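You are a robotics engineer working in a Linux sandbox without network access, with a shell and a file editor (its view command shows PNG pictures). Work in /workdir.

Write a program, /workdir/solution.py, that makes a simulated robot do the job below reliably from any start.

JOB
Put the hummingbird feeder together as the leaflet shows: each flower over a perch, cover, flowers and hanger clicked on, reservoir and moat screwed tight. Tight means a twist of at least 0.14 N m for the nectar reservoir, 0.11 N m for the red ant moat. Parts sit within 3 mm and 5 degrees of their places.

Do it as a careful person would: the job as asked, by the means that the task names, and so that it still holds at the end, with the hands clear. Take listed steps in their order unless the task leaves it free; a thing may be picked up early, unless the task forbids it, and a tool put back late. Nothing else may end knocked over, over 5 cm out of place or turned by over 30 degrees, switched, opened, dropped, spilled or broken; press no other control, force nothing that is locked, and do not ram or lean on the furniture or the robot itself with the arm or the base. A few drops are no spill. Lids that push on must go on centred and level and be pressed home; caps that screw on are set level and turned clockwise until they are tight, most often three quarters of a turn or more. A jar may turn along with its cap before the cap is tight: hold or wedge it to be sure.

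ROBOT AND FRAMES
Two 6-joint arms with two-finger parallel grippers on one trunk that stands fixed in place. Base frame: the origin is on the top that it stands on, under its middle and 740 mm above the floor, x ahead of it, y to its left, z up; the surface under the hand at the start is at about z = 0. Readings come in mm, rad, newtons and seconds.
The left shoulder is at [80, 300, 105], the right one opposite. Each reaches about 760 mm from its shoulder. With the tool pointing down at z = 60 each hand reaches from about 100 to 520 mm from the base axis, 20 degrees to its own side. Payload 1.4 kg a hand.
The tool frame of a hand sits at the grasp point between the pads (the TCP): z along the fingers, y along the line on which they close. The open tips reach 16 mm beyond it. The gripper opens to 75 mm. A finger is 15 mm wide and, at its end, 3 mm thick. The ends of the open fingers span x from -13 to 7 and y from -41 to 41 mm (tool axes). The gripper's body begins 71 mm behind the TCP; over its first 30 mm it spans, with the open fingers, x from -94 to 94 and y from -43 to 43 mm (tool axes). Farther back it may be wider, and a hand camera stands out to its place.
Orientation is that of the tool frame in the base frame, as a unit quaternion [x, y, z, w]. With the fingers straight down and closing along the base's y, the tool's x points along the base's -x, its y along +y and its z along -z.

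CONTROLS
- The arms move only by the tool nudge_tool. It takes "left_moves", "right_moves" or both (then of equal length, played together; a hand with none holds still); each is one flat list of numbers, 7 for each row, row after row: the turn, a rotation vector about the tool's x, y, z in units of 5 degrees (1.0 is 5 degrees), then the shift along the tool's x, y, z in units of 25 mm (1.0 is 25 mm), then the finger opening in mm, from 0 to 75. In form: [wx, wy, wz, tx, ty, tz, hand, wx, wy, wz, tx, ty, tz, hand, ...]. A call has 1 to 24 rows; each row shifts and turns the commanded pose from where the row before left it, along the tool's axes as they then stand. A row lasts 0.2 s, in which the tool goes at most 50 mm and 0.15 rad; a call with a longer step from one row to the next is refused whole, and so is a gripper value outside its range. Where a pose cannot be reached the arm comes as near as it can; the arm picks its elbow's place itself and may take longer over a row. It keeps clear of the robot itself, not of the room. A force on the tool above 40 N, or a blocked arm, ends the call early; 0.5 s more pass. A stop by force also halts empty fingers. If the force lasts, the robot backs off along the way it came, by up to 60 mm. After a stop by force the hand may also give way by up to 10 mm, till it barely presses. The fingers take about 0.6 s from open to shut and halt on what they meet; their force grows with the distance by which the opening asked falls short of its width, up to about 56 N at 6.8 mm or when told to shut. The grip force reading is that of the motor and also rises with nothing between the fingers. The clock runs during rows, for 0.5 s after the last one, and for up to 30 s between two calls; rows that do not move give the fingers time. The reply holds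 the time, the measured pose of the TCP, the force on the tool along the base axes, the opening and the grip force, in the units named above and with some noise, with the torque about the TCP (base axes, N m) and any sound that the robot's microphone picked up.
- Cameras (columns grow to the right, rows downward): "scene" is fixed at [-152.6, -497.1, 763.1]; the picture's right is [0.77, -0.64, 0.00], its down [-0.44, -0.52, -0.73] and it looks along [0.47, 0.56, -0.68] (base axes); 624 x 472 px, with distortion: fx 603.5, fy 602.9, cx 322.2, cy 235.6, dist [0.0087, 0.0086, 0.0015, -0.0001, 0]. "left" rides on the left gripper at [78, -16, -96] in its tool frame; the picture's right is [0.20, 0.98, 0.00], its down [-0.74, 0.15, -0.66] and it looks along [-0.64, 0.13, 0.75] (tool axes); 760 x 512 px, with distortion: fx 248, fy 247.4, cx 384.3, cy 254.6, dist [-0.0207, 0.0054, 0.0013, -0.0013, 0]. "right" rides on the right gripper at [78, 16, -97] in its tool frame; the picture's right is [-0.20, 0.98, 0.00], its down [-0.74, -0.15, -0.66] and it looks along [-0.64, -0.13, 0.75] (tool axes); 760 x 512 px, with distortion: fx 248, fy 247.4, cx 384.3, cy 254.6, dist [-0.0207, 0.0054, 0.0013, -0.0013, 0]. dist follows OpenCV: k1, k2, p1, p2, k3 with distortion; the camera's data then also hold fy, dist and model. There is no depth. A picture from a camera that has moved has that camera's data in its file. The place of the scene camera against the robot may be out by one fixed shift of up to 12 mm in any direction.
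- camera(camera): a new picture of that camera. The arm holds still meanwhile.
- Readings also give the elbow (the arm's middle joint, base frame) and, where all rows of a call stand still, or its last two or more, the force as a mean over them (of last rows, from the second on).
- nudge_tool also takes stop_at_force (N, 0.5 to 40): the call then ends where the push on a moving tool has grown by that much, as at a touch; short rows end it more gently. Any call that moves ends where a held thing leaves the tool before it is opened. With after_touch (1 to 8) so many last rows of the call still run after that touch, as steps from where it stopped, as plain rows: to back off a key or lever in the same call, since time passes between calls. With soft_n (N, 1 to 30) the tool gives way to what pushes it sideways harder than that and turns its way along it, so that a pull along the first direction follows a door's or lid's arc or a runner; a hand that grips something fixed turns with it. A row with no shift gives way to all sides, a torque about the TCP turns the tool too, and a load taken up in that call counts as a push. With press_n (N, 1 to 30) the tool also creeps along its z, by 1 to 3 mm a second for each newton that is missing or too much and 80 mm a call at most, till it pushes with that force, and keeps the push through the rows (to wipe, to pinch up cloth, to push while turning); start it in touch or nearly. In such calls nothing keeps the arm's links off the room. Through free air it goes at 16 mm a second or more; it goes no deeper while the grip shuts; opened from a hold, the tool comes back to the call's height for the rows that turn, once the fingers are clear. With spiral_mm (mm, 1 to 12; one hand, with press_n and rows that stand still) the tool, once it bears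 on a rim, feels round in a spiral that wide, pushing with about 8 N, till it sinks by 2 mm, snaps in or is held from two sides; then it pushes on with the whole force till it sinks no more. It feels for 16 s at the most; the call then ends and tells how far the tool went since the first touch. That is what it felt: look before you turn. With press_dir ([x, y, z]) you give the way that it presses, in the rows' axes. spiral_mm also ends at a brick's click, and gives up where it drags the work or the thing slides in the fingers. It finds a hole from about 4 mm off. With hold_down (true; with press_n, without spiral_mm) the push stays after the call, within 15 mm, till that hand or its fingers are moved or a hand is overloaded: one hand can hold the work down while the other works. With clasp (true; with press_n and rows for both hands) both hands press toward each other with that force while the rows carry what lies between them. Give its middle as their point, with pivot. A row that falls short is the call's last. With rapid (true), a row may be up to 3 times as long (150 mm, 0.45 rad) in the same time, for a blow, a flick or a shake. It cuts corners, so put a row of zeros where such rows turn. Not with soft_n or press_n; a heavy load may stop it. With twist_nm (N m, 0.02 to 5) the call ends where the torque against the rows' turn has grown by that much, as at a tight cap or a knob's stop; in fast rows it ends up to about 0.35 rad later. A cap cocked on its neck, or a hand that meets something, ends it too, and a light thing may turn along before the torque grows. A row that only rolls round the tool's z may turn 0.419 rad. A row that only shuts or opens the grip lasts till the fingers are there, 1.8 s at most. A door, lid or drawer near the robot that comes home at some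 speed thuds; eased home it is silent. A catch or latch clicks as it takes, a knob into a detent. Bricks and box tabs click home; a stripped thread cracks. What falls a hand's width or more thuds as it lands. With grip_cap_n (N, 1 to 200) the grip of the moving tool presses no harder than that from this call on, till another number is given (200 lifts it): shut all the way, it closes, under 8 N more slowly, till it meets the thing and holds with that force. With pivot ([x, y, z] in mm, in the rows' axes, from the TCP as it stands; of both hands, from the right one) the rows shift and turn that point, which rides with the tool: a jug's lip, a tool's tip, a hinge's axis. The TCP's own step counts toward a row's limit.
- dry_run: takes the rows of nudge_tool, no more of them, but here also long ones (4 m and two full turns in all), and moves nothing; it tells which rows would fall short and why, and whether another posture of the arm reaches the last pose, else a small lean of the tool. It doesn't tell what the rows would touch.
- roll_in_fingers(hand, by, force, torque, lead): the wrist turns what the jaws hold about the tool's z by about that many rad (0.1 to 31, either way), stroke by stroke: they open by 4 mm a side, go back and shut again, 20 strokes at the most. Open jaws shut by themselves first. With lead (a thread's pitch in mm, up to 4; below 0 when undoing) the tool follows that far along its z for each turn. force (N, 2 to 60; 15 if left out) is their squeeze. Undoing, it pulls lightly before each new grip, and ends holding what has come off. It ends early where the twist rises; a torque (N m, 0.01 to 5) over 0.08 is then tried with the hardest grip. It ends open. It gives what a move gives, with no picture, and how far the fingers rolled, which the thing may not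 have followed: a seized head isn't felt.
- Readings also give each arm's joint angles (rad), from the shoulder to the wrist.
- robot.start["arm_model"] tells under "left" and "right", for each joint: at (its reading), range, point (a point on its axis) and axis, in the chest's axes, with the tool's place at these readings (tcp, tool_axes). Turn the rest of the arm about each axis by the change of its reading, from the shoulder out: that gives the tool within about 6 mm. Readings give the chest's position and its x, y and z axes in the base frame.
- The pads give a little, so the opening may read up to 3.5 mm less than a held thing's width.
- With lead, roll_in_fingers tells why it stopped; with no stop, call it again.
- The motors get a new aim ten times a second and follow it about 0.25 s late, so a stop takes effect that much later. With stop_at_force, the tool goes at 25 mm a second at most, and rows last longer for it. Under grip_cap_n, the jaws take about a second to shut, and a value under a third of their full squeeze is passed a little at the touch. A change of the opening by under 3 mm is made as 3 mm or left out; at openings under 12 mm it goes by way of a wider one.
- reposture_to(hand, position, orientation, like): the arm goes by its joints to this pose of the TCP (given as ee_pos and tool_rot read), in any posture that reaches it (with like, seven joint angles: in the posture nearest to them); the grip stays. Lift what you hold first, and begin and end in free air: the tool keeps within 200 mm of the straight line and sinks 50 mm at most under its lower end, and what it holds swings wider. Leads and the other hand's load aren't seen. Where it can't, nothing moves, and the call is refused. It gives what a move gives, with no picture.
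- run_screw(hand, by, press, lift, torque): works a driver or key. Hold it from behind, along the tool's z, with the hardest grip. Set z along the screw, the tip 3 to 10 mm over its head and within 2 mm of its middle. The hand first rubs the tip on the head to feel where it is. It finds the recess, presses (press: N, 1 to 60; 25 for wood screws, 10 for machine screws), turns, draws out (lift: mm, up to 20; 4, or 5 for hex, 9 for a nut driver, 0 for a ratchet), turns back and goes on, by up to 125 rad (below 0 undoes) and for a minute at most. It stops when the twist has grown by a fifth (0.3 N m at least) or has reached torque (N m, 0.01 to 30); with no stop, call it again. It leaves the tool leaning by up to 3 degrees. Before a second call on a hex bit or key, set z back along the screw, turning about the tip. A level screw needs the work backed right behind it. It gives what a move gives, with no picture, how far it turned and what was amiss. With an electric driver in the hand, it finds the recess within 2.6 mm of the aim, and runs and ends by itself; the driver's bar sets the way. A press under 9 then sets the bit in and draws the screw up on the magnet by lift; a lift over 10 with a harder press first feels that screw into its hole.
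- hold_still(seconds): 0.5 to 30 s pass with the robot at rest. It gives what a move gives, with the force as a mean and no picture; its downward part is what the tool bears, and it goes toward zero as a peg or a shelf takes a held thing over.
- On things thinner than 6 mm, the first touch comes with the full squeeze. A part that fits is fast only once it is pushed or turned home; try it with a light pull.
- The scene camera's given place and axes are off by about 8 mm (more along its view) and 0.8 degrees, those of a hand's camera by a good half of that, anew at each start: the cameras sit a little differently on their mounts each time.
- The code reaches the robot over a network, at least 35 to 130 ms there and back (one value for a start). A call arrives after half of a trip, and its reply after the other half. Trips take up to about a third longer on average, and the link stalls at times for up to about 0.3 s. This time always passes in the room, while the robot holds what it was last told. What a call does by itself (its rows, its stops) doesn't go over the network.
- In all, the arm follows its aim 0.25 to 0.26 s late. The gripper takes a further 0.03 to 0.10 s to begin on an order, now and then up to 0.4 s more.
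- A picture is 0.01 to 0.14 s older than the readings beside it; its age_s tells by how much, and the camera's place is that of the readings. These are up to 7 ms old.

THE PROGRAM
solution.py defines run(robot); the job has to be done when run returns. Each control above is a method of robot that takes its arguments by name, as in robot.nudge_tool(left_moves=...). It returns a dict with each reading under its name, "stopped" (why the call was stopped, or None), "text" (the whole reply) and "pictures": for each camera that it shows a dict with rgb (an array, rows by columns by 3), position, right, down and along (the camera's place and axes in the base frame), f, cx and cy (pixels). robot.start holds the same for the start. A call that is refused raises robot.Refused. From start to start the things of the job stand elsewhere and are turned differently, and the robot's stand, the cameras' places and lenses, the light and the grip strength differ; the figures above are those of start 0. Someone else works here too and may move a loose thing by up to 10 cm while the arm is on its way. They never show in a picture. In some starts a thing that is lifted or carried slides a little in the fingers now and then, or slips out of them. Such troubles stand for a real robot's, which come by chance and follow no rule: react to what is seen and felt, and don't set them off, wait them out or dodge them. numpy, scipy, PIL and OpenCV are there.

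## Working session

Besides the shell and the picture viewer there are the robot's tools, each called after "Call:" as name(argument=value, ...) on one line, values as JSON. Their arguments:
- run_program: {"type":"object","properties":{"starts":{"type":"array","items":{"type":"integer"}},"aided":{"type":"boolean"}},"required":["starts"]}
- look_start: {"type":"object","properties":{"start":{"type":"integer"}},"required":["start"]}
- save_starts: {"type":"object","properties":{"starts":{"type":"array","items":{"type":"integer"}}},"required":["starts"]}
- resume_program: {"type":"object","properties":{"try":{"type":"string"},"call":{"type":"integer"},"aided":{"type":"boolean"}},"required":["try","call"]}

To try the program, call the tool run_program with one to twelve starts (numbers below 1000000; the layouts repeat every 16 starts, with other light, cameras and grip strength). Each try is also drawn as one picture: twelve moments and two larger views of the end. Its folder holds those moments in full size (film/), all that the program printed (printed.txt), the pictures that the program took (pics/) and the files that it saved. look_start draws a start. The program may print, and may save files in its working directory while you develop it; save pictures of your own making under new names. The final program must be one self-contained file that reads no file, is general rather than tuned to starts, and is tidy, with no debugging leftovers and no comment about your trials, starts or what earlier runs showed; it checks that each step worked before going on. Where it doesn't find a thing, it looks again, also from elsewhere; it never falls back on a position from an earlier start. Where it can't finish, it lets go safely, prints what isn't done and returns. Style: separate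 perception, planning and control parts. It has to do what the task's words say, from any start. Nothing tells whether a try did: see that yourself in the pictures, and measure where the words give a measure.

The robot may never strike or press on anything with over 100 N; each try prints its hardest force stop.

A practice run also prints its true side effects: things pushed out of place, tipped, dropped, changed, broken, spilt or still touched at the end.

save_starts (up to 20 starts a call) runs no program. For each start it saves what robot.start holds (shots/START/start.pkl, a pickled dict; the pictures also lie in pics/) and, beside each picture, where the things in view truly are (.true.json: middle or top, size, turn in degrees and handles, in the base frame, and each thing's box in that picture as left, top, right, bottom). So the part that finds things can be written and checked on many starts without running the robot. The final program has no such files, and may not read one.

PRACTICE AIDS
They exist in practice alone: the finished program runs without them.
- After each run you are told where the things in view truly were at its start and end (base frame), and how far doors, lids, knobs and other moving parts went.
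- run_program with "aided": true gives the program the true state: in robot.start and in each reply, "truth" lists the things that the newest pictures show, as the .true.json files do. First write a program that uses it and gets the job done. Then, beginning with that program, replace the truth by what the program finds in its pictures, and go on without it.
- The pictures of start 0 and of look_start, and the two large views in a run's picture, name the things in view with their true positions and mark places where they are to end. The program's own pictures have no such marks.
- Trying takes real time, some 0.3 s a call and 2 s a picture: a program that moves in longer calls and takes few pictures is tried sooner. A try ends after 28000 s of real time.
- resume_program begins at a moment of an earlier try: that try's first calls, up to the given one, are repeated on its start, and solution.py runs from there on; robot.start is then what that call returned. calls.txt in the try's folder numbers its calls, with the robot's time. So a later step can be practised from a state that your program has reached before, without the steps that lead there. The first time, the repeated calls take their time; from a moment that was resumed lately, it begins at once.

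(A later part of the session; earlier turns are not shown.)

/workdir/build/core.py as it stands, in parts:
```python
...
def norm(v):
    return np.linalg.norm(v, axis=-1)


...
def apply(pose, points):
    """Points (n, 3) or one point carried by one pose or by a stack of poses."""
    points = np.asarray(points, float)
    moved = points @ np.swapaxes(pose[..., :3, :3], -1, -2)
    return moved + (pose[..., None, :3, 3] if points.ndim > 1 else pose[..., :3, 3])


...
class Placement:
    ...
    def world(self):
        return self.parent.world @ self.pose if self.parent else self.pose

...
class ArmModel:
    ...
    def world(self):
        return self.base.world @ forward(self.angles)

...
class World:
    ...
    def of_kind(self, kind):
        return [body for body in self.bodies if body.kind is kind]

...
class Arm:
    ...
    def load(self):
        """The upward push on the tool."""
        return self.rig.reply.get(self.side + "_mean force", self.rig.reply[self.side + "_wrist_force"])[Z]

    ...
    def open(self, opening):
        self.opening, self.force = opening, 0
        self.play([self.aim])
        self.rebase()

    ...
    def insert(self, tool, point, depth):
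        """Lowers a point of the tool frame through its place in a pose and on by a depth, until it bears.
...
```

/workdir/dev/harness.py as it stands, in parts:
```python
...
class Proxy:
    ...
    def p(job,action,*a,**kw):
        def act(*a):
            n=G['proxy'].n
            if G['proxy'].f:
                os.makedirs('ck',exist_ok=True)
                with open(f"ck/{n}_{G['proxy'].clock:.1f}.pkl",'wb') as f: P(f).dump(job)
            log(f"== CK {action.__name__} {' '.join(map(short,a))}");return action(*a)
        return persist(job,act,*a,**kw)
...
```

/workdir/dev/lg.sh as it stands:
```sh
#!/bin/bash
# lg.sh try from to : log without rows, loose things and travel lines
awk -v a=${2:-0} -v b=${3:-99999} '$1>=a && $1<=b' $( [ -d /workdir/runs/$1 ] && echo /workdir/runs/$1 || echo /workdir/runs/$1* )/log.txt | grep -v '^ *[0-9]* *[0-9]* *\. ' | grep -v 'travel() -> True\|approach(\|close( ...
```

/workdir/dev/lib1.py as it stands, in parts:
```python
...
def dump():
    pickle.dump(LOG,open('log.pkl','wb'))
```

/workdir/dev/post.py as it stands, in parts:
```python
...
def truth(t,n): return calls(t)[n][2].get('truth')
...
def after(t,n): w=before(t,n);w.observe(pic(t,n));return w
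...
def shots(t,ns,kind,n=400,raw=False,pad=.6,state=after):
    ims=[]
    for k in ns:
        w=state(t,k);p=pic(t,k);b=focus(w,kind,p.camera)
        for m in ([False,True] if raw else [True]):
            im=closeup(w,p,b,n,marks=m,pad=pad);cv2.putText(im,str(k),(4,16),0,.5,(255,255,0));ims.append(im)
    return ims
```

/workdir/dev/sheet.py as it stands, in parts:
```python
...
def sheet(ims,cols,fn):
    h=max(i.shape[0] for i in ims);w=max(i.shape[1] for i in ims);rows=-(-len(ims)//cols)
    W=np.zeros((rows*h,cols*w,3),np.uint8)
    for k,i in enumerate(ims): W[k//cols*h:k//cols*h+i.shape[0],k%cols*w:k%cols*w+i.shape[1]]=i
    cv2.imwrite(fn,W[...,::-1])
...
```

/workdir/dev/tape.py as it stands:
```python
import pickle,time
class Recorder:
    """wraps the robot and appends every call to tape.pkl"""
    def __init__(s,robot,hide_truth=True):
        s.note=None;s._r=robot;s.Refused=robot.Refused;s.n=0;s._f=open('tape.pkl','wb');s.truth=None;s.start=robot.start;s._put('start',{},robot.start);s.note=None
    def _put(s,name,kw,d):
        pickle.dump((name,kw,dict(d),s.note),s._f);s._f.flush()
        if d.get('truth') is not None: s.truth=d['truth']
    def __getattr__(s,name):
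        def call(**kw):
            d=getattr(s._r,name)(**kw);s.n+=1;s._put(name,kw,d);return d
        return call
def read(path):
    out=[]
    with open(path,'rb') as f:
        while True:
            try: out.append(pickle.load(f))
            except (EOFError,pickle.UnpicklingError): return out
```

```bash
cd /workdir && cat > /tmp/cl.py <<'E'
import sys;sys.path.insert(0,'/workdir/dev')
from post import *
import pickle
from multiprocessing import Pool
def one(d):
    try: c={e[3]:e for e in tape.read(d+'/tape.pkl')}
    except Exception as ex: return []
    out=[]
    for n in sorted(c):
        e=c[n]
        if e[0]=='nudge_tool':
            side=[k for k in e[1] if k.endswith('moves')][0][:-6]
            out.append((os.path.basename(d),n,side,e[1],{k:v for k,v in e[2].items() if k not in('pictures','truth','text')}))
    return out
if __name__=='__main__':
    ds=sorted(glob.glob('/workdir/runs/05[0-6]_*'))+sorted(glob.glob('/workdir/runs/04[5-9]_*'))
    ds=[d for d in ds if os.path.exists(d+'/tape.pkl')]
    print(len(ds))
    with Pool(4) as p: r=p.map(one,ds,1)
    pickle.dump(r,open('/tmp/nudges.pkl','wb'))
E
nproc; free -g | head -2; du -sh runs; df -h . | tail -1; time python3 /tmp/cl.py
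```

```text
2
               total        used        free      shared  buff/cache   available
Mem:               3           0           2           0           1           3
13G	runs
/dev/vda        252G   15G   67G  19% /
34
real	0m7.422s
user	0m3.354s
sys	0m2.381s
```

```bash
cd /workdir && dev/pp <<'E'
import pickle
R=pickle.load(open('/tmp/nudges.pkl','rb'))
np.set_printoptions(precision=2,suppress=True,linewidth=200)
rows=[]
for run in R:
    for a,b in zip(run,run[1:]):
        t,n,side,kw,r=b
        if 'grip_cap_n' in kw and a[2]==side:
            d=np.array(r[side+'_ee_pos'])-a[4][side+'_ee_pos']
            q=np.degrees(r[side+'_joint angles'])
            rows.append((q[3],t,n,d,r[side+'_grip_width'],r[side+'_ee_pos'],np.degrees(r[side+'_joint angles'])-np.degrees(a[4][side+'_joint angles'])))
rows.sort(key=lambda x:x[0])
for x in rows[:45]: print(round(x[0]),x[1],x[2],x[3],x[4],x[5],x[6][[0,1,3,4,5]])
E
```

```text
40 056_start59 357 [ 2.9 -0.1  8.6] 0.7 [747.3, -202.5, 54.8] [-0.11 -0.46  0.   -0.8  -0.11]
41 054_start43 355 [-2.1 -0.1 -6.4] 26.9 [744.9, -202.6, 42.4] [0.   0.11 0.57 0.11 0.  ]
48 052_start30 566 [ 0.3 -1.1 -1.2] 6.8 [727.1, -185.2, 37.4] [-0.11  0.17 -0.4   0.4  -0.11]
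50 056_start62 403 [1.3 1.2 0.5] 26.4 [702.7, -350.5, 17.0] [ 0.06  0.    0.   -0.4  -0.11]
50 056_start62 556 [0.6 0.1 1.7] 6.7 [724.2, -182.4, 36.4] [ 0.    0.11 -0.69  0.57  0.  ]
50 052_start30 425 [ 1.3 -0.6 -0.4] 26.3 [705.1, -353.8, 18.3] [-0.11  0.    0.4  -0.8  -0.11]
50 056_start56 835 [2.4 2.2 3.6] 49.0 [608.4, 10.1, 25.6] [ 0.    0.   -0.4  -0.52 -0.06]
51 054_start40 498 [2.7 1.4 2.4] 48.3 [609.0, 8.6, 22.7] [ 0.    0.34 -0.8   0.    0.  ]
51 054_start43 532 [0.8 0.7 1.1] 48.3 [727.4, -284.6, 37.2] [ 0.    0.   -0.11 -0.23  0.  ]
52 056_start59 367 [2.8 2.  7.3] 7.4 [767.3, -194.2, 58.9] [ 0.   -0.34  0.29 -1.49 -0.57]
52 056_start62 331 [ 0.2 -0.2 -0.2] 26.4 [614.5, -384.1, 18.4] [ 0.11 -0.11  0.4  -0.52  0.52]
55 050_start9 364 [ 0.5 -0.2  0.2] 26.2 [516.4, 114.8, 23.4] [ 0.    0.11 -0.34  0.11  0.11]
55 056_start56 711 [ 1.8 -0.9  2.4] 26.2 [531.9, -0.8, 31.0] [ 0.   -0.23  0.23 -0.46  0.  ]
56 054_start38 176 [ 3.4 -0.1  3.8] 14.8 [582.3, -205.6, 29.6] [-0.11 -0.11 -0.52 -0.29  0.  ]
56 056_start59 233 [ 1.2 -0.4  0.4] 14.8 [634.9, -452.1, 30.6] [ 0.   -0.17  0.52 -0.92  0.  ]
56 054_start43 403 [ 0.7 -0.3  0.7] 26.5 [552.1, -528.1, 27.5] [ 0.11  0.52 -0.92  0.63  0.29]
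56 052_start30 382 [4.5 0.4 6.3] 26.3 [667.6, -248.2, 17.9] [ 0.    0.17 -1.2   0.34  0.  ]
56 054_start40 367 [ 0.4 -0.4  0.8] 26.2 [529.1, 3.4, 28.5] [ 0.    0.   -0.17  0.   -0.11]
56 052_start18 282 [ 0.3 -0.7  0.8] 14.9 [537.5, -429.0, 19.5] [ 0.    0.11 -0.29  0.23  0.  ]
57 054_start43 185 [0.1 0.2 0.9] 14.8 [632.4, -448.8, 30.2] [ 0.    0.   -0.23  0.29 -0.11]
57 056_start62 359 [-1.  -0.6 -0.2] 26.4 [662.4, -248.6, 10.9] [-0.11 -0.23  0.52 -0.29 -0.11]
58 054_start41 374 [ 2.9 -1.4  2.5] 26.3 [514.9, 114.7, 22.2] [ 0.06  0.11 -0.57 -0.23  0.  ]
58 050_start9 641 [-0.1  0.  -1.2] 27.1 [594.1, 445.6, 8.8] [ 0.   -0.11  0.29 -0.29  0.17]
58 054_start40 240 [0.9 0.3 1.1] 14.3 [529.5, 587.0, 23.4] [ 0.    0.   -0.17 -0.11  0.11]
59 056_start56 580 [1.2 0.4 0.9] 14.8 [531.1, 589.6, 20.5] [ 0.11  0.   -0.11 -0.23  0.  ]
59 056_start58 622 [ 1.2 -2.4  0.6] 16.8 [279.4, -175.9, 24.4] [ 0.11  0.4  -0.86  0.    0.17]
60 054_start38 528 [ 2.  -0.2  1. ] 48.8 [683.7, -269.7, 28.9] [ 0.   -0.06  0.29 -0.92 -0.11]
60 056_start63 684 [-0.4 -0.2 -0.6] 17.2 [295.7, 64.0, 225.3] [0.06 0.   0.   0.11 0.  ]
60 052_start26 625 [-0.2 -0.5  0.9] 17.0 [275.3, -175.0, 22.7] [ 0.    0.   -0.11  0.   -0.11]
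60 054_start35 320 [ 0.   0.2 -0.4] 26.2 [479.0, -15.8, 28.8] [-0.11  0.06 -0.11  0.   -0.11]
61 050_start3 470 [ 0.6  0.2 -0.8] 26.2 [480.6, -15.0, 28.9] [ 0.   -0.23  0.52 -0.69  0.  ]
61 056_start60 648 [ 0.3 -0.3 -0.1] 16.8 [311.2, 22.3, 224.9] [ 0.    0.11 -0.06  0.    0.11]
62 056_start55 320 [4.3 0.6 2.7] 26.3 [519.1, -286.0, 28.4] [ 0.   -0.11 -0.57 -0.29  0.  ]
62 056_start51 298 [ 1.   0.2 -0.8] 26.2 [481.1, -15.4, 29.6] [-0.11  0.    0.06 -0.4   0.  ]
63 052_start20 92 [-0.5 -0.9  0.6] 36.4 [584.3, 364.1, 27.0] [ 0.11 -0.11  0.    0.23  0.17]
63 052_start23 336 [-0.9 -0.4 -3.1] 26.2 [512.7, -287.3, 22.2] [ 0.    0.    0.8  -0.69  0.  ]
64 056_start52 93 [0.5 0.  0.2] 36.4 [586.0, 362.6, 26.3] [ 0.    0.   -0.11 -0.11  0.  ]
64 056_start52 355 [ 2.5 -2.1  0.8] 56.8 [255.5, -192.5, 35.6] [-0.06  0.11 -0.29 -0.52  0.11]
65 056_start52 327 [2.7 1.8 1.4] 26.3 [478.0, -46.8, 30.9] [ 0.    0.11 -0.4  -0.29 -0.11]
65 052_start21 76 [-0.1  0.5  0.1] 37.1 [496.1, 474.9, 34.4] [ 0.    0.11 -0.11  0.    0.11]
65 054_start38 383 [0.9 0.3 0.4] 56.8 [600.5, -354.2, 36.6] [ 0.    0.   -0.11 -0.11  0.  ]
65 052_start20 389 [-1.2  1.5  0.5] 56.8 [246.3, -185.3, 34.7] [ 0.   -0.4   0.63 -0.11 -0.11]
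65 056_start53 142 [ 1.8 -1.   1.1] 14.8 [489.9, 42.3, 24.3] [ 0.    0.11 -0.17 -0.34 -0.17]
65 052_start20 360 [-1.9 -1.  -1.5] 26.4 [468.7, -53.8, 25.4] [ 0.11  0.    0.4  -0.11  0.23]
65 054_start35 480 [ 0.7 -0.3  1. ] 48.6 [620.6, -411.4, 20.5] [ 0.   -0.29  0.46 -0.63  0.  ]
```

```bash
cd /workdir && dev/pp <<'E'
import pickle
from scipy.spatial.transform import Rotation as Ro
R=pickle.load(open('/tmp/nudges.pkl','rb'))
np.set_printoptions(precision=1,suppress=True,linewidth=220)
rows=[]
def cmd(kw,side,r):
    rows=np.array(kw[side+'_moves']).reshape(-1,7)[:,:6].sum(0)
    return Ro.from_quat(r[side+'_tool_rot']).apply(rows[3:]*25),len(kw[side+'_moves'])//7
for run in R:
    for i in range(4,len(run)):
        t,n,side,kw,r=run[i]
        if 'grip_cap_n' in kw and run[i-1][2]==side:
            P=lambda k:np.array(run[k][4][side+'_ee_pos'])
            d=P(i)-P(i-1);q=np.degrees(r[side+'_joint angles'])
            hist=[(cmd(run[k][3],side,run[k][4]),P(k)-P(k-1),'soft_n' in run[k][3],run[k][4]['clock']-run[k-1][4]['clock']) for k in range(i-3,i) if run[k][2]==side]
            rows.append((norm(d),q[3],t,n,d,hist,r[side+'_grip_width']))
print(len(rows),np.percentile([x[0] for x in rows],[50,75,90,95,99]))
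rows.sort(key=lambda x:-x[0])
for x in rows[:30]:
    print(x[2],x[3],'elbow',round(x[1]),'w',x[6],x[4],'|',' ; '.join(f"{h[0][1]}r{'S' if h[2] else ''} {h[3]:.1f}s {h[0][0]}->{h[1]}" for h in x[5] if h[0][1]<9))
for lo,hi in ((35,50),(50,60),(60,70),(70,90),(90,180)):
    for settled in (0,1):
        v=[x[0] for x in rows if lo<=x[1]<hi and (x[5][-1][0][1]<=4)==settled]
        if v: print(lo,hi,settled,len(v),np.percentile(v,[50,90,100]))
E
```

```text
1024 [1.  1.4 1.9 2.3 3.8]
056_start59 357 elbow 40 w 0.7 [ 2.9 -0.1  8.6] | 7rS 2.4s [ 18.    6.7 -31.9]->[ 20.2   6.3 -29. ] ; 3rS 1.2s [-3.1 -2.8 -2.3]->[-3.9 -2.  -8.2] ; 4rS 1.5s [2.  2.7 7.3]->[-0.7  2.3  3.1]
056_start59 367 elbow 52 w 7.4 [2.8 2.  7.3] | 7rS 2.0s [ 16.5  -5.6 -38.3]->[ 19.1  -4.3 -33. ] ; 3rS 1.3s [-2.6  2.3 -1.6]->[-2.1  1.8 -5.3] ; 3rS 1.2s [ 1.9 -2.8  5.4]->[ 1.7 -2.4  4.5]
052_start30 382 elbow 56 w 26.3 [4.5 0.4 6.3] | 7rS 2.1s [ -1.6  -1.4 -35.7]->[ -0.7  -1.6 -35.4] ; 3rS 1.2s [2.7 2.3 4.2]->[3.4 2.1 4.7] ; 3rS 1.3s [-2.7 -2.9 -1.7]->[-4.7 -2.3 -7.5]
054_start43 355 elbow 41 w 26.9 [-2.1 -0.1 -6.4] | 4rS 1.8s [5.9 2.9 1.2]->[8.7 2.7 5.1] ; 7rS 2.1s [ 14.2   0.9 -35.9]->[ 14.8   2.4 -35.1]
056_start55 320 elbow 62 w 26.3 [4.3 0.6 2.7] | 3rS 1.8s [ 0.5  1.9 -0.6]->[ 3.4  2.  -1.2] ; 6rS 1.9s [  0.9  -2.7 -32.5]->[ -0.3  -1.9 -32.8] ; 3rS 1.2s [2.2 2.  4.9]->[0.8 1.5 1.5]
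054_start38 176 elbow 56 w 14.8 [ 3.4 -0.1  3.8] | 6rS 1.9s [ -5.9   0.7 -33.7]->[ -4.9  -0.3 -34.8] ; 3rS 1.2s [ 3.  -1.2  5.2]->[ 2.1 -0.4  1.5] ; 3rS 1.3s [1.3 1.9 2.9]->[1.8 2.  2.1]
056_start56 835 elbow 50 w 49.0 [2.4 2.2 3.6] | 4rS 1.7s [ 5.5 -5.3 -4.2]->[ 5.3 -5.  -4. ] ; 3rS 1.2s [1.5 1.7 6.4]->[0.6 0.9 1.9]
052_start20 187 elbow 127 w 14.6 [-4.1  1.7  0.8] | 6rS 2.3s [ -1.    1.6 -32.2]->[  1.1   1.5 -29.3] ; 3rS 1.3s [ 1.2 -0.8 -0.4]->[ 0.2 -0.4 -0.1] ; 3rS 1.2s [-1.9 -0.  -0.8]->[-0.7  0.5 -0.2]
054_start41 374 elbow 58 w 26.3 [ 2.9 -1.4  2.5] | 7rS 3.4s [  0.    3.9 -35.4]->[  0.2   1.5 -35.7] ; 3rS 1.2s [ 2.3 -1.9  5.5]->[ 1.7 -0.1  1.8] ; 3rS 1.1s [-2.6 -1.4 -1.5]->[-2.1 -1.1 -1.7]
056_start59 157 elbow 78 w 14.8 [0.9 3.  2.5] | 6rS 2.7s [ -2.2  -2.1 -34.5]->[ -1.2  -0.4 -34.1] ; 3rS 1.2s [0.6 2.6 2.3]->[0.4 3.1 0.7] ; 3rS 1.2s [ 0.4 -3.4  1. ]->[-0.6 -5.5 -1.4]
054_start40 498 elbow 51 w 48.3 [2.7 1.4 2.4] | 3rS 1.5s [ 4.5 -0.6  3.7]->[ 3.7 -1.5 -1.1] ; 3rS 1.2s [ 0.3 -2.4 -1.7]->[-0.3 -1.6 -2.3]
052_start26 292 elbow 67 w 26.2 [-1.9 -1.9 -2.6] | 6rS 2.6s [ -0.7  -4.5 -33.5]->[  0.5  -2.6 -33.5] ; 3rS 1.2s [0.3 3.5 4.6]->[0.1 2.3 2.3] ; 3rS 1.2s [-1.2 -3.1 -4.7]->[ 0.3 -1.5 -2. ]
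056_start52 34 elbow 91 w 56.8 [-0.1  2.8  2.3] | 3rS 1.2s [ 1.2 -1.2  2.2]->[ 0.5 -2.6 -0.7] ; 3rS 1.2s [-0.4  3.4  2.3]->[0.1 2.9 1.4]
056_start52 327 elbow 65 w 26.3 [2.7 1.8 1.4] | 4rS 1.8s [-7.  -7.7 -1.9]->[-8.1 -7.5 -6.2] ; 6rS 1.8s [  5.9   5.7 -30.3]->[  4.6   2.5 -28. ]
056_start56 784 elbow 73 w 56.5 [-0.2  1.4 -3.2] | 3rS 1.2s [ 1.   1.1 -2. ]->[-0.2 -0.2 -0.6]
056_start52 355 elbow 64 w 56.8 [ 2.5 -2.1  0.8] | 4rS 1.9s [-8.   0.8 -1.2]->[-4.2 -0.1 -2.3] ; 3rS 1.2s [ 4.4 -1.8  2.6]->[ 2.8 -1.   0.1]
052_start23 336 elbow 63 w 26.2 [-0.9 -0.4 -3.1] | 6rS 2.0s [ -0.2  -1.8 -32.2]->[  1.2  -0.8 -30.7]
056_start56 711 elbow 55 w 26.2 [ 1.8 -0.9  2.4] | 6rS 1.7s [ -3.   -0.5 -33.4]->[ -6.3   1.1 -39.4] ; 4rS 1.4s [ 6.4 -0.4 11.2]->[ 6.5 -0.6  9.4] ; 3rS 1.2s [-4.2 -0.1 -7.2]->[-2.3 -1.5 -2.4]
056_start51 624 elbow 73 w 17.4 [ 0.2 -2.9 -0.7] | 8rS 2.2s [ -2.8  -0.7 -44.3]->[ -2.6   0.9 -43.3] ; 3rS 1.1s [ 2.2 -1.8  2.2]->[ 2.  -0.4  0.6] ; 3rS 1.3s [-3.  -4.6 -2.2]->[-2.3 -0.8 -0.5]
056_start59 380 elbow 68 w 26.4 [ 1.4 -1.1  2.4] | 4rS 1.8s [-1.2  0.1  5.1]->[ 1.2 -1.7  5.7] ; 7rS 2.0s [ -0.4   0.4 -36.6]->[ -1.7  -0.8 -34.1]
056_start58 378 elbow 69 w 56.8 [-1.7  1.6 -1.8] | 3rS 1.2s [ 0.5 -2.6  0.5]->[ 1.2 -2.4 -1.1] ; 3rS 1.3s [-3.2  2.2  0.6]->[-1.9  0.7  0.8]
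054_start33 614 elbow 76 w 49.2 [ 0.1  2.9 -0.1] | 3r 1.4s [-0. -0. -0.]->[0.9 0.5 0.2]
056_start56 875 elbow 70 w 49.0 [ 1.7 -0.8  2.1] | 3rS 1.2s [-1.6  3.1 -1.3]->[-2.3  3.5 -3.1]
056_start58 622 elbow 59 w 16.8 [ 1.2 -2.4  0.6] | 4rS 1.8s [-13.7  -0.1  -1.1]->[-12.3  -0.6  -3.5] ; 7rS 2.0s [  2.7   3.1 -44.7]->[  0.4   1.8 -40.7] ; 3rS 1.2s [ 2.  -2.7  1.3]->[ 0.9 -1.1  0.2]
052_start23 598 elbow 73 w 48.0 [-0.4  1.9 -1.9] | 3rS 1.2s [-1.3  3.6 -1.7]->[-1.6  4.  -3.9] ; 3rS 1.1s [ 0.6 -3.6  1.9]->[ 1.5 -3.6  4.1]
056_start56 290 elbow 105 w 36.5 [-0.5  2.5  0.8] | 6rS 2.3s [ -0.6  -1.  -31.9]->[  2.4  -0.5 -29.2] ; 3rS 1.2s [-1.8  3.1 -0. ]->[-1.3  2.2 -1.6] ; 3rS 1.2s [ 0.4 -3.1  0.3]->[ 0.3 -3.2 -1. ]
056_start55 239 elbow 81 w 14.8 [-0.6 -0.9 -2.4] | 6rS 2.4s [ -0.5   2.5 -32.7]->[ -0.7   1.5 -30.8]
052_start20 654 elbow 123 w 17.2 [-0.6  2.  -1.6] | 7rS 2.5s [  1.6  -2.2 -43. ]->[  0.4  -2.9 -40.1] ; 3rS 1.2s [ 0.2  1.7 -1.7]->[ 0.3  0.2 -0.2] ; 3rS 1.3s [0.8 1.2 0.2]->[-0.1  0.2  0.1]
052_start20 360 elbow 65 w 26.4 [-1.9 -1.  -1.5] | 6rS 2.6s [  1.4  -1.5 -33.4]->[  2.1  -0.9 -32.9] ; 3rS 1.2s [1.2 3.1 4.8]->[2.4 4.  4.3] ; 3rS 1.2s [-2.9 -4.7 -4.5]->[-1.9 -4.  -3.8]
052_start18 665 elbow 81 w 48.8 [-0.1  2.3 -1.2] | 3r 2.2s [0. 0. 0.]->[-0.1 -0.1  0.2]
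35 50 0 1 [6.7 6.7 6.7]
35 50 1 4 [1.8 6.9 9.1]
50 60 0 3 [1.3 2.1 2.2]
50 60 1 19 [1.5 5.6 8.1]
60 70 0 25 [1.2 2.8 3.5]
60 70 1 38 [1.2 2.9 5.1]
70 90 0 381 [1.  1.8 2.9]
70 90 1 185 [1.1 2.  4. ]
90 180 0 200 [0.9 1.6 2.3]
90 180 1 168 [0.9 1.7 4.5]
```

```bash
cd /workdir && for d in runs/0[3-5]*; do if [ -f $d/log.txt ]; then grep -H "SETBACK.*\(slipped\|left the tool\)" $d/log.txt | cut -c1-150; fi; done | awk '{$1=$1};1' | sed 's#runs/##;s#/log.txt:##' | head -60; ls runs | wc -l; ls runs | sed -n '30,200p' | tr '\n' ' '
```

```text
050_start9 658 1401 SETBACK stopped in row 2 (right hand): the held thing left the tool; the commanded pose is now the measured one
052_start23 677 1419 SETBACK stopped in row 1 (left hand): the held thing left the tool; the commanded pose is now the measured one
054_start40 37 99 SETBACK the perch slipped out of the fingers
054_start40 393 757 SETBACK the reservoir slipped out of the fingers
056_start51 606 1264 SETBACK stopped in row 3 (left hand): the held thing left the tool; the commanded pose is now the measured one
056_start56 33 103 SETBACK the reservoir slipped out of the fingers
056_start60 37 133 SETBACK the basin slipped out of the fingers
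056_start63 644 1397 SETBACK stopped in row 2 (right hand): the held thing left the tool; the commanded pose is now the measured one
104
031_start0 032_start0 033_start0 034_start0 035_start0 036_start0 037_start0 038_start0 039_start0 039_start1 039_start10 039_start11 039_start2 039_start3 039_start4 039_start5 039_start6 039_start7 039_start8 039_start9 040_start10 040_start11 040_start12 040_start14 040_start2 040_start3 040_start6 040_start8 041_start11 042_start0 042_start2 043_start0 043_start2 044_start0 045_start0 046_start0 047_start0 048_start11 049_start11 050_start1 050_start11 050_start3 050_start9 051_start9 052_start18 052_start20 052_start21 052_start23 052_start26 052_start30 053_start30 054_start32 054_start33 054_start35 054_start38 054_start40 054_start41 054_start43 054_start44 054_start45 054_start47 055_start50 055_start57 056_start48 056_start49 056_start51 056_start52 056_start53 056_start55 056_start56 056_start58 056_start59 056_start60 056_start62 056_start63 
```

```bash
cd /workdir && for x in "054_start40 28 39" "054_start40 386 395" "056_start56 26 35" "056_start60 28 39" "056_start51 596 650" ; do set -- $x; echo "#### $1"; awk -v a=$2 -v b=$3 '$1>=a&&$1<=b' runs/$1/log.txt | grep -v "travel() ->\|approach(\|pick()\|look_at_part" | cut -c1-170 | sed -E 's/ +/ /g'; done
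```

```text
#### 054_start40
 28 86 . l 14r F[-0.9 2.3 0.3] Tz0.03 w31.8 z54.2
 29 86 LOOK left 0.5s lea flo2 flo2 flo3 per3 res3 han6 per4 dry4
 30 88 . l 3r F[-0.8 -0.4 0.6] Tz0.02 w31.8 z54.0
 31 90 . l 6r F[-0.1 0.2 1.2] Tz0.00 w31.8 z20.3
 32 91 . l 3r F[-0.9 1.8 0. ] Tz0.00 w31.8 z21.6
 33 92 . l 3r F[ 1.1 -3.2 0.1] Tz0.00 w31.8 z20.4
 34 94 . l 3r F[ 0.2 -0.1 -0.3] Tz0.00 w15.0 z21.1
 34 94 close() -> 0.0s
 35 96 . l 6r F[ 1.1 -0.3 -2. ] Tz0.01 w15.0 z53.6
 36 96 LOOK left 0.4s lea flo2 flo1 flo3 perH[-1.3 2.2 -0.9] res3 han6 per4 dry4
 36 96 place() -> [left tilt0 at[136. 80. 20.] c0.0 b[] g0] 0.0s
 36 96 set_down(perch@[272. 0. 41.] [left tilt0 at[136. 80. 20.] c0.0 b[] g0])
 37 99 . l 11r F[ 2.1 -1.7 -0.3] Tz-0.03 w0.0 z56.0 STOP stopped in row 11 (left hand): the held thing left the tool; the commanded pose is now the measured one
 37 99 SETBACK the perch slipped out of the fingers
 37 99 PRINT Trying again: the perch slipped out of the fingers.
 37 99 == CK place_basin 
 37 99 let_go(20.00)
 38 100 . l 3r F[-1. 0.5 -1.2] Tz0.02 w19.9 z55.9
 39 103 . l 8r F[ 0.2 -2. -1.3] Tz-0.04 w19.9 z102.1
#### 054_start40
 386 740 LOOK left 0.7s floF floF floF~[-0.1 -0.1 0.2] perF covF perF
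 386 740 == CK a flower
 386 740 examine(flower flower@[263. -44. 41.]) -> True 0.0s
 386 740 == CK a flower
 386 740 == CK a reservoir
 386 740 take(reservoir@[269. 539. 29.] [left tilt33 at[285. 530. 30.] c0.9 b[] gNone])
 387 745 . l 15r F[-2.3 -0.2 -0.2] Tz-0.01 w74.9 z68.4
 388 748 . l 14r F[1.3 0.1 1.3] Tz-0.03 w74.9 z93.5
 389 748 LOOK left 0.1s res4
 390 751 . l 10r F[0.1 0.2 0.8] Tz0.03 w74.9 z35.5
 391 752 . l 3r F[-0.6 0.6 0.3] Tz0.01 w74.9 z33.0
 392 755 . l 3r F[-1.5 1.1 1. ] Tz0.02 w57.0 z32.8
 392 755 close() -> 0.0s
 393 757 . l 10r F[ 0. -0.5 1. ] Tz0.04 w42.3 z80.0 STOP stopped in row 8 (left hand): the held thing left the tool; the commanded pose is now the measured one
 393 757 SETBACK the reservoir slipped out of the fingers
 393 757 PRINT Trying again: the reservoir slipped out of the fingers.
 393 757 == CK a reservoir
 393 757 let_go(62.30)
 394 758 . l 3r F[-0.8 -0.6 -0.3] Tz0.01 w62.3 z78.0
 395 760 . l 8r F[ 0.5 0.2 -0.9] Tz-0.03 w62.3 z120.3
#### 056_start56
 26 83 LOOK right 0.3s lea moa5 dry5 res5 flo4 per5
 27 83 LOOK scene 4.2s 
 27 83 == CK place_basin 
 27 83 stow(reservoir@[384. 69. 29.])
 27 83 take(reservoir@[384. 69. 29.] [left tilt15 at[380. 52. 30.] c0.1 b[] gNone])
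 28 94 . l 21r F[-2.4 1.8 -0.6] Tz0.00 w75.0 z93.4
 29 94 LOOK left 0.5s moa4 dry5 res4 flo5 flo4 flo5 flo4 per5
 30 96 . l 3r F[-2.6 1.4 -1.4] Tz0.06 w75.0 z90.2
 31 98 . l 9r F[ 0.2 -1.3 0.8] Tz0.03 w75.0 z30.3
 32 101 . l 3r F[ 0.6 -0.3 1.7] Tz0.05 w57.0 z29.2
 32 101 close() -> 0.0s
 33 103 . l 10r F[ 1.2 -2. 1.4] Tz-0.03 w40.8 z88.7 STOP stopped in row 10 (left hand): the held thing left the tool; the commanded pose is now the measured one
 33 103 SETBACK the reservoir slipped out of the fingers
 33 103 PRINT Trying again: the reservoir slipped out of the fingers.
 33 103 == CK place_basin 
 33 103 let_go(60.80)
 34 104 . l 3r F[ 0.5 -0.5 -0.4] Tz0.01 w60.8 z88.5
 35 107 . l 8r F[ 0.1 -0.2 0.9] Tz-0.03 w60.8 z133.7
#### 056_start60
 28 117 . r 19r F[-3.4 -0.4 -2.1] Tz-0.01 w32.3 z96.2
 29 121 . r 17r F[-3.1 -2.3 -0.2] Tz-0.02 w32.3 z59.8
 30 121 LOOK right 0.5s flo4 baf3 bas3 dry3 per3 lea han3
 31 123 . r 3r F[-3.2 -2.1 -1.3] Tz0.00 w32.3 z60.0
 32 125 . r 7r F[0.1 0.1 1.2] Tz0.01 w32.3 z22.8
 33 126 . r 3r F[ 1.2 0.9 -0.5] Tz0.03 w32.3 z22.7
 34 128 . r 3r F[-1.1 -1.4 -0.2] Tz-0.04 w9.2 z23.3
 34 128 close() -> 0.0s
 35 130 . r 7r F[ 1.6 0.2 -4. ] Tz0.03 w9.2 z57.1
 36 130 LOOK right 0.6s flo4 baf4 basH[ 4.3 0.7 -0.1] dry3 per4 cov3 lea han4
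 36 130 place() -> [right tilt0 at[315. -4. 24.] c0.0 b[] g0] 0.0s
 36 130 set_down(basin@[ 426. -120. 46.] [right tilt0 at[315. -4. 24.] c0.0 b[] g0])
 37 133 . r 9r F[0.9 0.3 1.2] Tz0.02 w0.0 z60.4 STOP stopped in row 6 (right hand): the held thing left the tool; the commanded pose is now the measured one
 37 133 SETBACK the basin slipped out of the fingers
 37 133 PRINT Trying again: the basin slipped out of the fingers.
 37 133 == CK place_basin 
 37 133 let_go(20.00)
 38 134 . r 3r F[ 0.1 0.1 -0.4] Tz0.01 w20.1 z60.4
 39 136 . r 8r F[-1.6 -0.3 -1.3] Tz0.03 w20.1 z103.6
#### 056_start51
 596 1241 . r 4r F[ 0.5 -3.9 1. ] Tz0.05 w16.7 z33.3
 596 1241 let_go(34)
 597 1242 . r 3r F[ 0.4 -0.7 0.2] Tz0.02 w33.9 z33.3
 598 1244 . r 8r F[-0.3 -1.7 -1.5] Tz-0.02 w33.9 z77.6
 599 1244 LOOK right 0.6s lea floF floF floF dry han3 covF moaF perF perF floF perF resF
 599 1244 take(hanger@[131. 140. 9.] [left tilt33 at[120. 134. 21.] c2.0 b[] gNone])
 600 1252 . r 23r F[1.4 0.7 2. ] Tz-0.04 w33.9 z188.3
 601 1258 . l 20r F[ 0.5 -1. -0.7] Tz-0.01 w35.0 z64.9
 602 1258 LOOK left 0.4s floF floF han3 perF covF perF floF perF
 603 1260 . l 7r F[-0.1 -0.1 2.3] Tz0.00 w35.0 z24.4
 604 1261 . l 3r F[-1.8 0.8 0.5] Tz-0.02 w35.0 z24.1
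 605 1262 . l 3r F[ 1.1 -0.6 -0.8] Tz0.03 w35.0 z23.3
 606 1264 . l 3r F[-0.3 -0.3 0.2] Tz0.00 w18.7 z23.0 STOP stopped in row 3 (left hand): the held thing left the tool; the commanded pose is now the measured one
 606 1264 SETBACK stopped in row 3 (left hand): the held thing left the tool; the commanded pose is now the measured one
 606 1264 PRINT Trying again: stopped in row 3 (left hand): the held thing left the tool; the commanded pose is now the measured one.
 606 1264 == CK a hanger
 606 1264 let_go(38.70)
 607 1265 . l 3r F[ 1.2 -0.1 -0.8] Tz0.00 w38.3 z23.2
 608 1267 . l 8r F[ 0.9 -0.2 -1.2] Tz0.02 w38.3 z67.4
 609 1267 LOOK left 1.1s floF floF han3 perF covF perF floF perF
 609 1267 take(hanger@[128. 141. 9.] [left tilt33 at[117. 135. 21.] c3.5 b[] gNone])
 610 1271 . l 4r F[ 2.1 -1.8 -0.9] Tz-0.04 w34.3 z64.7
 611 1271 LOOK left 1.0s floF floF han3 perF covF perF floF perF
 612 1274 . l 7r F[-0.2 0.7 1. ] Tz-0.02 w34.3 z23.4
 613 1275 . l 3r F[-0.6 0.3 0.7] Tz-0.02 w26.6 z23.7
 613 1275 SETBACK the fingers missed the hanger
 613 1275 PRINT Trying again: the fingers missed the hanger.
 613 1275 == CK a hanger
 613 1275 let_go(46.60)
 614 1277 . l 3r F[-0.1 0.4 0.7] Tz0.00 w46.6 z23.7
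 615 1279 . l 8r F[-0.1 -1.1 -1.9] Tz0.01 w46.6 z67.2
 616 1279 LOOK left 0.4s floF floF han3 perF covF perF floF perF
 616 1279 take(hanger@[128. 141. 9.] [right tilt17 at[115. 131. 22.] c3.8 b[] gNone])
 617 1285 . l 16r F[-0.1 0.1 -0.6] Tz0.00 w46.6 z189.5
 618 1292 . r 22r F[0.7 2. 0. ] Tz0.01 w33.9 z63.3
 619 1292 LOOK right 0.6s floF floF floF han3 basF[-0.9 -3. 0.1] perF covF perF perF floF perF resF
 620 1294 . r 4r F[-1.8 -4.3 -2. ] Tz0.02 w33.9 z70.4
 621 1296 . r 8r F[1.2 0. 3. ] Tz-0.04 w33.9 z27.1
 622 1297 . r 3r F[0.4 2.5 3.4] Tz-0.01 w33.7 z27.7
 623 1298 . r 3r F[-1. -3.2 -0.1] Tz-0.01 w33.9 z27.2
 624 1300 . r 3r F[0.6 0.1 2.8] Tz-0.02 w17.4 z26.5
 624 1300 close() -> 0.0s
 625 1302 . r 7r F[-0.3 0.9 -2.3] Tz0.01 w17.4 z66.9
 626 1302 LOOK right 0.6s floF floF floF hanH[1.5 0.5 0.7] basF[-0.9 -3. 0.1] perF covF perF perF floF perF resF
 626 1302 place() -> [right tilt18 at[112. 138. 22.] c3.6 b[] gNone] 0.9s
 626 1302 set_down(hanger@[131. 140. 49.] [right tilt18 at[112. 138. 22.] c3.6 b[] gNone])
 627 1306 . r 10r F[ 0.1 1.1 -0.2] Tz0.03 w17.4 z61.3
 628 1306 LOOK right 0.4s floF floF hanH[0.1 0.5 1. ] basF[-0.9 -3. 0.1] covF perF perF resF
 629 1308 . r 6r F[ 0.5 -0.6 1.2] Tz0.02 w17.4 z35.3
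 630 1310 . r 4r F[-0.5 -1.1 -1.1] Tz-0.04 w17.4 z30.3
 631 1311 . r 4r F[-1.3 -1.3 0.5] Tz-0.01 w17.4 z28.1
 632 1312 . r 4r F[ 1.6 -0.5 3.5] Tz-0.05 w17.4 z27.1
 633 1314 . r 4r F[-0.2 -2.7 -0.1] Tz-0.01 w17.4 z27.7
 633 1314 let_go(34)
 634 1315 . r 3r F[-0.2 -2.4 0.2] Tz-0.01 w34.3 z29.5
 635 1317 . r 8r F[-0.6 2.2 -1. ] Tz-0.02 w34.3 z67.4
 636 1317 LOOK right 0.3s floF floF han2 covF perF perF
 636 1317 take(hanger@[130. 139. 9.] [left tilt25 at[117. 139. 22.] c1.8 b[] gNone])
 637 1324 . r 16r F[-0.3 0.8 -0.1] Tz0.03 w34.3 z168.2
 638 1328 . r 17r F[2.4 0. 1. ] Tz-0.02 w34.3 z193.3
 639 1333 . l 17r F[ 1.3 -0.5 0.1] Tz-0.04 w33.7 z64.7
 640 1333 LOOK left 0.5s floF floF floF han2 basF[-0.9 -3. 0.2] perF covF perF floF
 641 1335 . l 4r F[-1.4 -0.1 -0.2] Tz-0.04 w33.7 z65.8
 642 1336 . l 7r F[-0.2 0.1 0.5] Tz0.06 w33.7 z25.2
 643 1338 . l 3r F[-2. 1. -0.4] Tz0.07 w33.7 z25.4
 644 1339 . l 3r F[ 0.1 0.2 -0.4] Tz0.02 w33.7 z24.5
 645 1341 . l 3r F[-1.3 0.9 0.2] Tz0.00 w26.8 z24.1
 645 1341 SETBACK the fingers missed the hanger
 645 1341 PRINT Trying again: the fingers missed the hanger.
 645 1341 == CK a hanger
 645 1341 let_go(46.80)
 646 1342 . l 3r F[ 1.6 -0.1 0. ] Tz-0.03 w46.9 z24.2
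 647 1344 . l 8r F[-0.3 -1.3 -0.6] Tz0.02 w46.9 z69.6
 648 1344 LOOK left 0.5s floF floF floF han3 basF[-0.9 -3. 0.2] perF covF perF perF floF resF
 648 1344 take(hanger@[130. 139. 9.] [left tilt25 at[116. 139. 22.] c3.3 b[] gNone])
 649 1347 . l 4r F[-1.1 0.8 0.2] Tz0.02 w33.7 z66.2
 650 1347 LOOK left 0.5s floF floF floF han3 basF[-0.9 -3. 0.2] perF covF perF floF resF
```

```bash
cd /workdir && bash dev/lg.sh 056_start51 575 760 | cut -c1-140; dev/pp <<'E'
t='056_start51'
ims=shots(t,[602,611,640,650],HANGER,380,raw=True,pad=1.0)
sheet(ims,4,'/workdir/pics/a.png')
for n in (602,611,640,650):
    w=after(t,n);b=w.of_kind(HANGER)[0];print(n,np.round(b.middle,1),np.round(b.world[:3,2],2),[x for x in truth(t,n) if 'hang' in x['name']])
E
```

```text
581 LOOK right moaF~[0.4 -0.6 0.4] 
583 LOOK right moaF~[0.4 -0.5 0.3] 
583 == CK a moat
583 examine(moat moat@[249 -9 189]) -> True 
583 == CK a moat
583 == CK a hanger
583 pick() -> [right tilt15 at[442 -102 25] c5.6 b[] gNone] 
585 LOOK right 
590 LOOK right hanH[-2.1 -1.8 -0.2] 
590 set_down(hanger@[458 -94 50] [right tilt16 at[115 131 23] c3.5 b[] gNone])
592 LOOK right hanH[0.1 -0.6 0.8] 
599 LOOK right floF 
599 pick() -> [left tilt33 at[120 134 21] c2.0 b[] gNone] 
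602 LOOK left 
606 SETBACK stopped in row 3 (left hand): the held thing left the tool; the commanded pose is now the measured one
606 PRINT Trying again: stopped in row 3 (left hand): the held thing left the tool; the commanded pose is now the measured one.
606 == CK a hanger
609 LOOK left 
609 pick() -> [left tilt33 at[117 135 21] c3.5 b[] gNone] 
611 LOOK left 
613 SETBACK the fingers missed the hanger
613 PRINT Trying again: the fingers missed the hanger.
613 == CK a hanger
616 LOOK left 
616 pick() -> [right tilt17 at[115 131 22] c3.8 b[] gNone] 
619 LOOK right 
626 LOOK right hanH[1.5 0.5 0.7] 
626 set_down(hanger@[131 140 49] [right tilt18 at[112 138 22] c3.6 b[] gNone])
628 LOOK right hanH[0.1 0.5 1 ] 
636 LOOK right 
636 pick() -> [left tilt25 at[117 139 22] c1.8 b[] gNone] 
640 LOOK left 
645 SETBACK the fingers missed the hanger
645 PRINT Trying again: the fingers missed the hanger.
645 == CK a hanger
648 LOOK left 
648 pick() -> [left tilt25 at[116 139 22] c3.3 b[] gNone] 
650 LOOK left 
654 LOOK left hanH[1.2 1.2 0.9] 
654 put_on(hanger hanger@[132 138 51] [left tilt76 at[253 -1 214] c1.8 b[] g2])
657 LOOK left hanH[1.4 -0.2 -0.5] 
659 LOOK right hanH[0.8 -0.2 -0.7] 
661 LOOK left hanH[1.7 -0.5 -0.1] 
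662 LOOK right hanH[1.5 -0.7 -0.1] 
669 insert(10.00) -> -0.57 
673 LOOK left hanF~[1.4 0.9 -0.8] 
673 == CK a hanger
673 examine(hanger hanger@[249 -10 229]) -> True 
673 press_again(hanger hanger@[249 -10 229])
677 LOOK left floF 
682 press(hanger hanger@[249 -9 230])
691 LOOK left hanF~[0.4 0.2 -0.5] 
691 == CK a hanger
691 examine(hanger hanger@[249 -9 229]) -> True 
691 == CK a hanger
691 == CK review 
691 make_out(perch@[341 22 14])
693 LOOK left perF~[0.5 -1 -0.2] perF-~ perF-~[0.6 1.3 0.9] perF-~[1.2 0.3 0.6]
693 examine(perch perch@[341 22 14]) -> True 
693 == CK review 
693 make_out(perch@[280 -101 14])
695 LOOK left perF~[0.2 0.6 0.1] perF-~[0.6 1.3 0.9] perF-~[1.2 0.3 0.6]
695 examine(perch perch@[279 -101 14]) -> True 
695 == CK review 
695 make_out(perch@[156 -40 15])
695 travel() -> False 
695 travel() -> False 
695 travel() -> False 
698 LOOK right perF~[0.7 1.2 0.1] perF~[1.1 0.3 0.6] 
698 examine(perch perch@[156 -40 15]) -> True 
698 == CK review 
698 examine(perch perch@[217 83 15]) -> True 
698 == CK review 
698 PRINT The feeder is put together.
602 [130.4 140.5   9.1] [ 0.8  0.5 -0.2] [{'name': 'hanger', 'centre': [131.0, 143.0, 8.0], 'size': [34.0, 28.0, 63.0], 'yaw': 120.0, 'tilt': 101, 'foot_top_z': [-12.0, 28.0]}]
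611 [128.2 141.1   9.1] [ 0.9  0.5 -0.2] [{'name': 'hanger', 'centre': [128.0, 144.0, 8.0], 'size': [34.0, 28.0, 63.0], 'yaw': 119.0, 'tilt': 101, 'foot_top_z': [-12.0, 28.0]}]
640 [130. 139.   9.] [ 1.   0.  -0.2] [{'name': 'hanger', 'centre': [130.0, 141.0, 8.0], 'size': [34.0, 28.0, 63.0], 'yaw': 92.0, 'tilt': 101, 'foot_top_z': [-12.0, 28.0]}]
650 [130.1 139.5   9. ] [ 1.   0.  -0.2] [{'name': 'hanger', 'centre': [131.0, 142.0, 8.0], 'size': [34.0, 28.0, 63.0], 'yaw': 90.0, 'tilt': 101, 'foot_top_z': [-12.0, 28.0]}]
```

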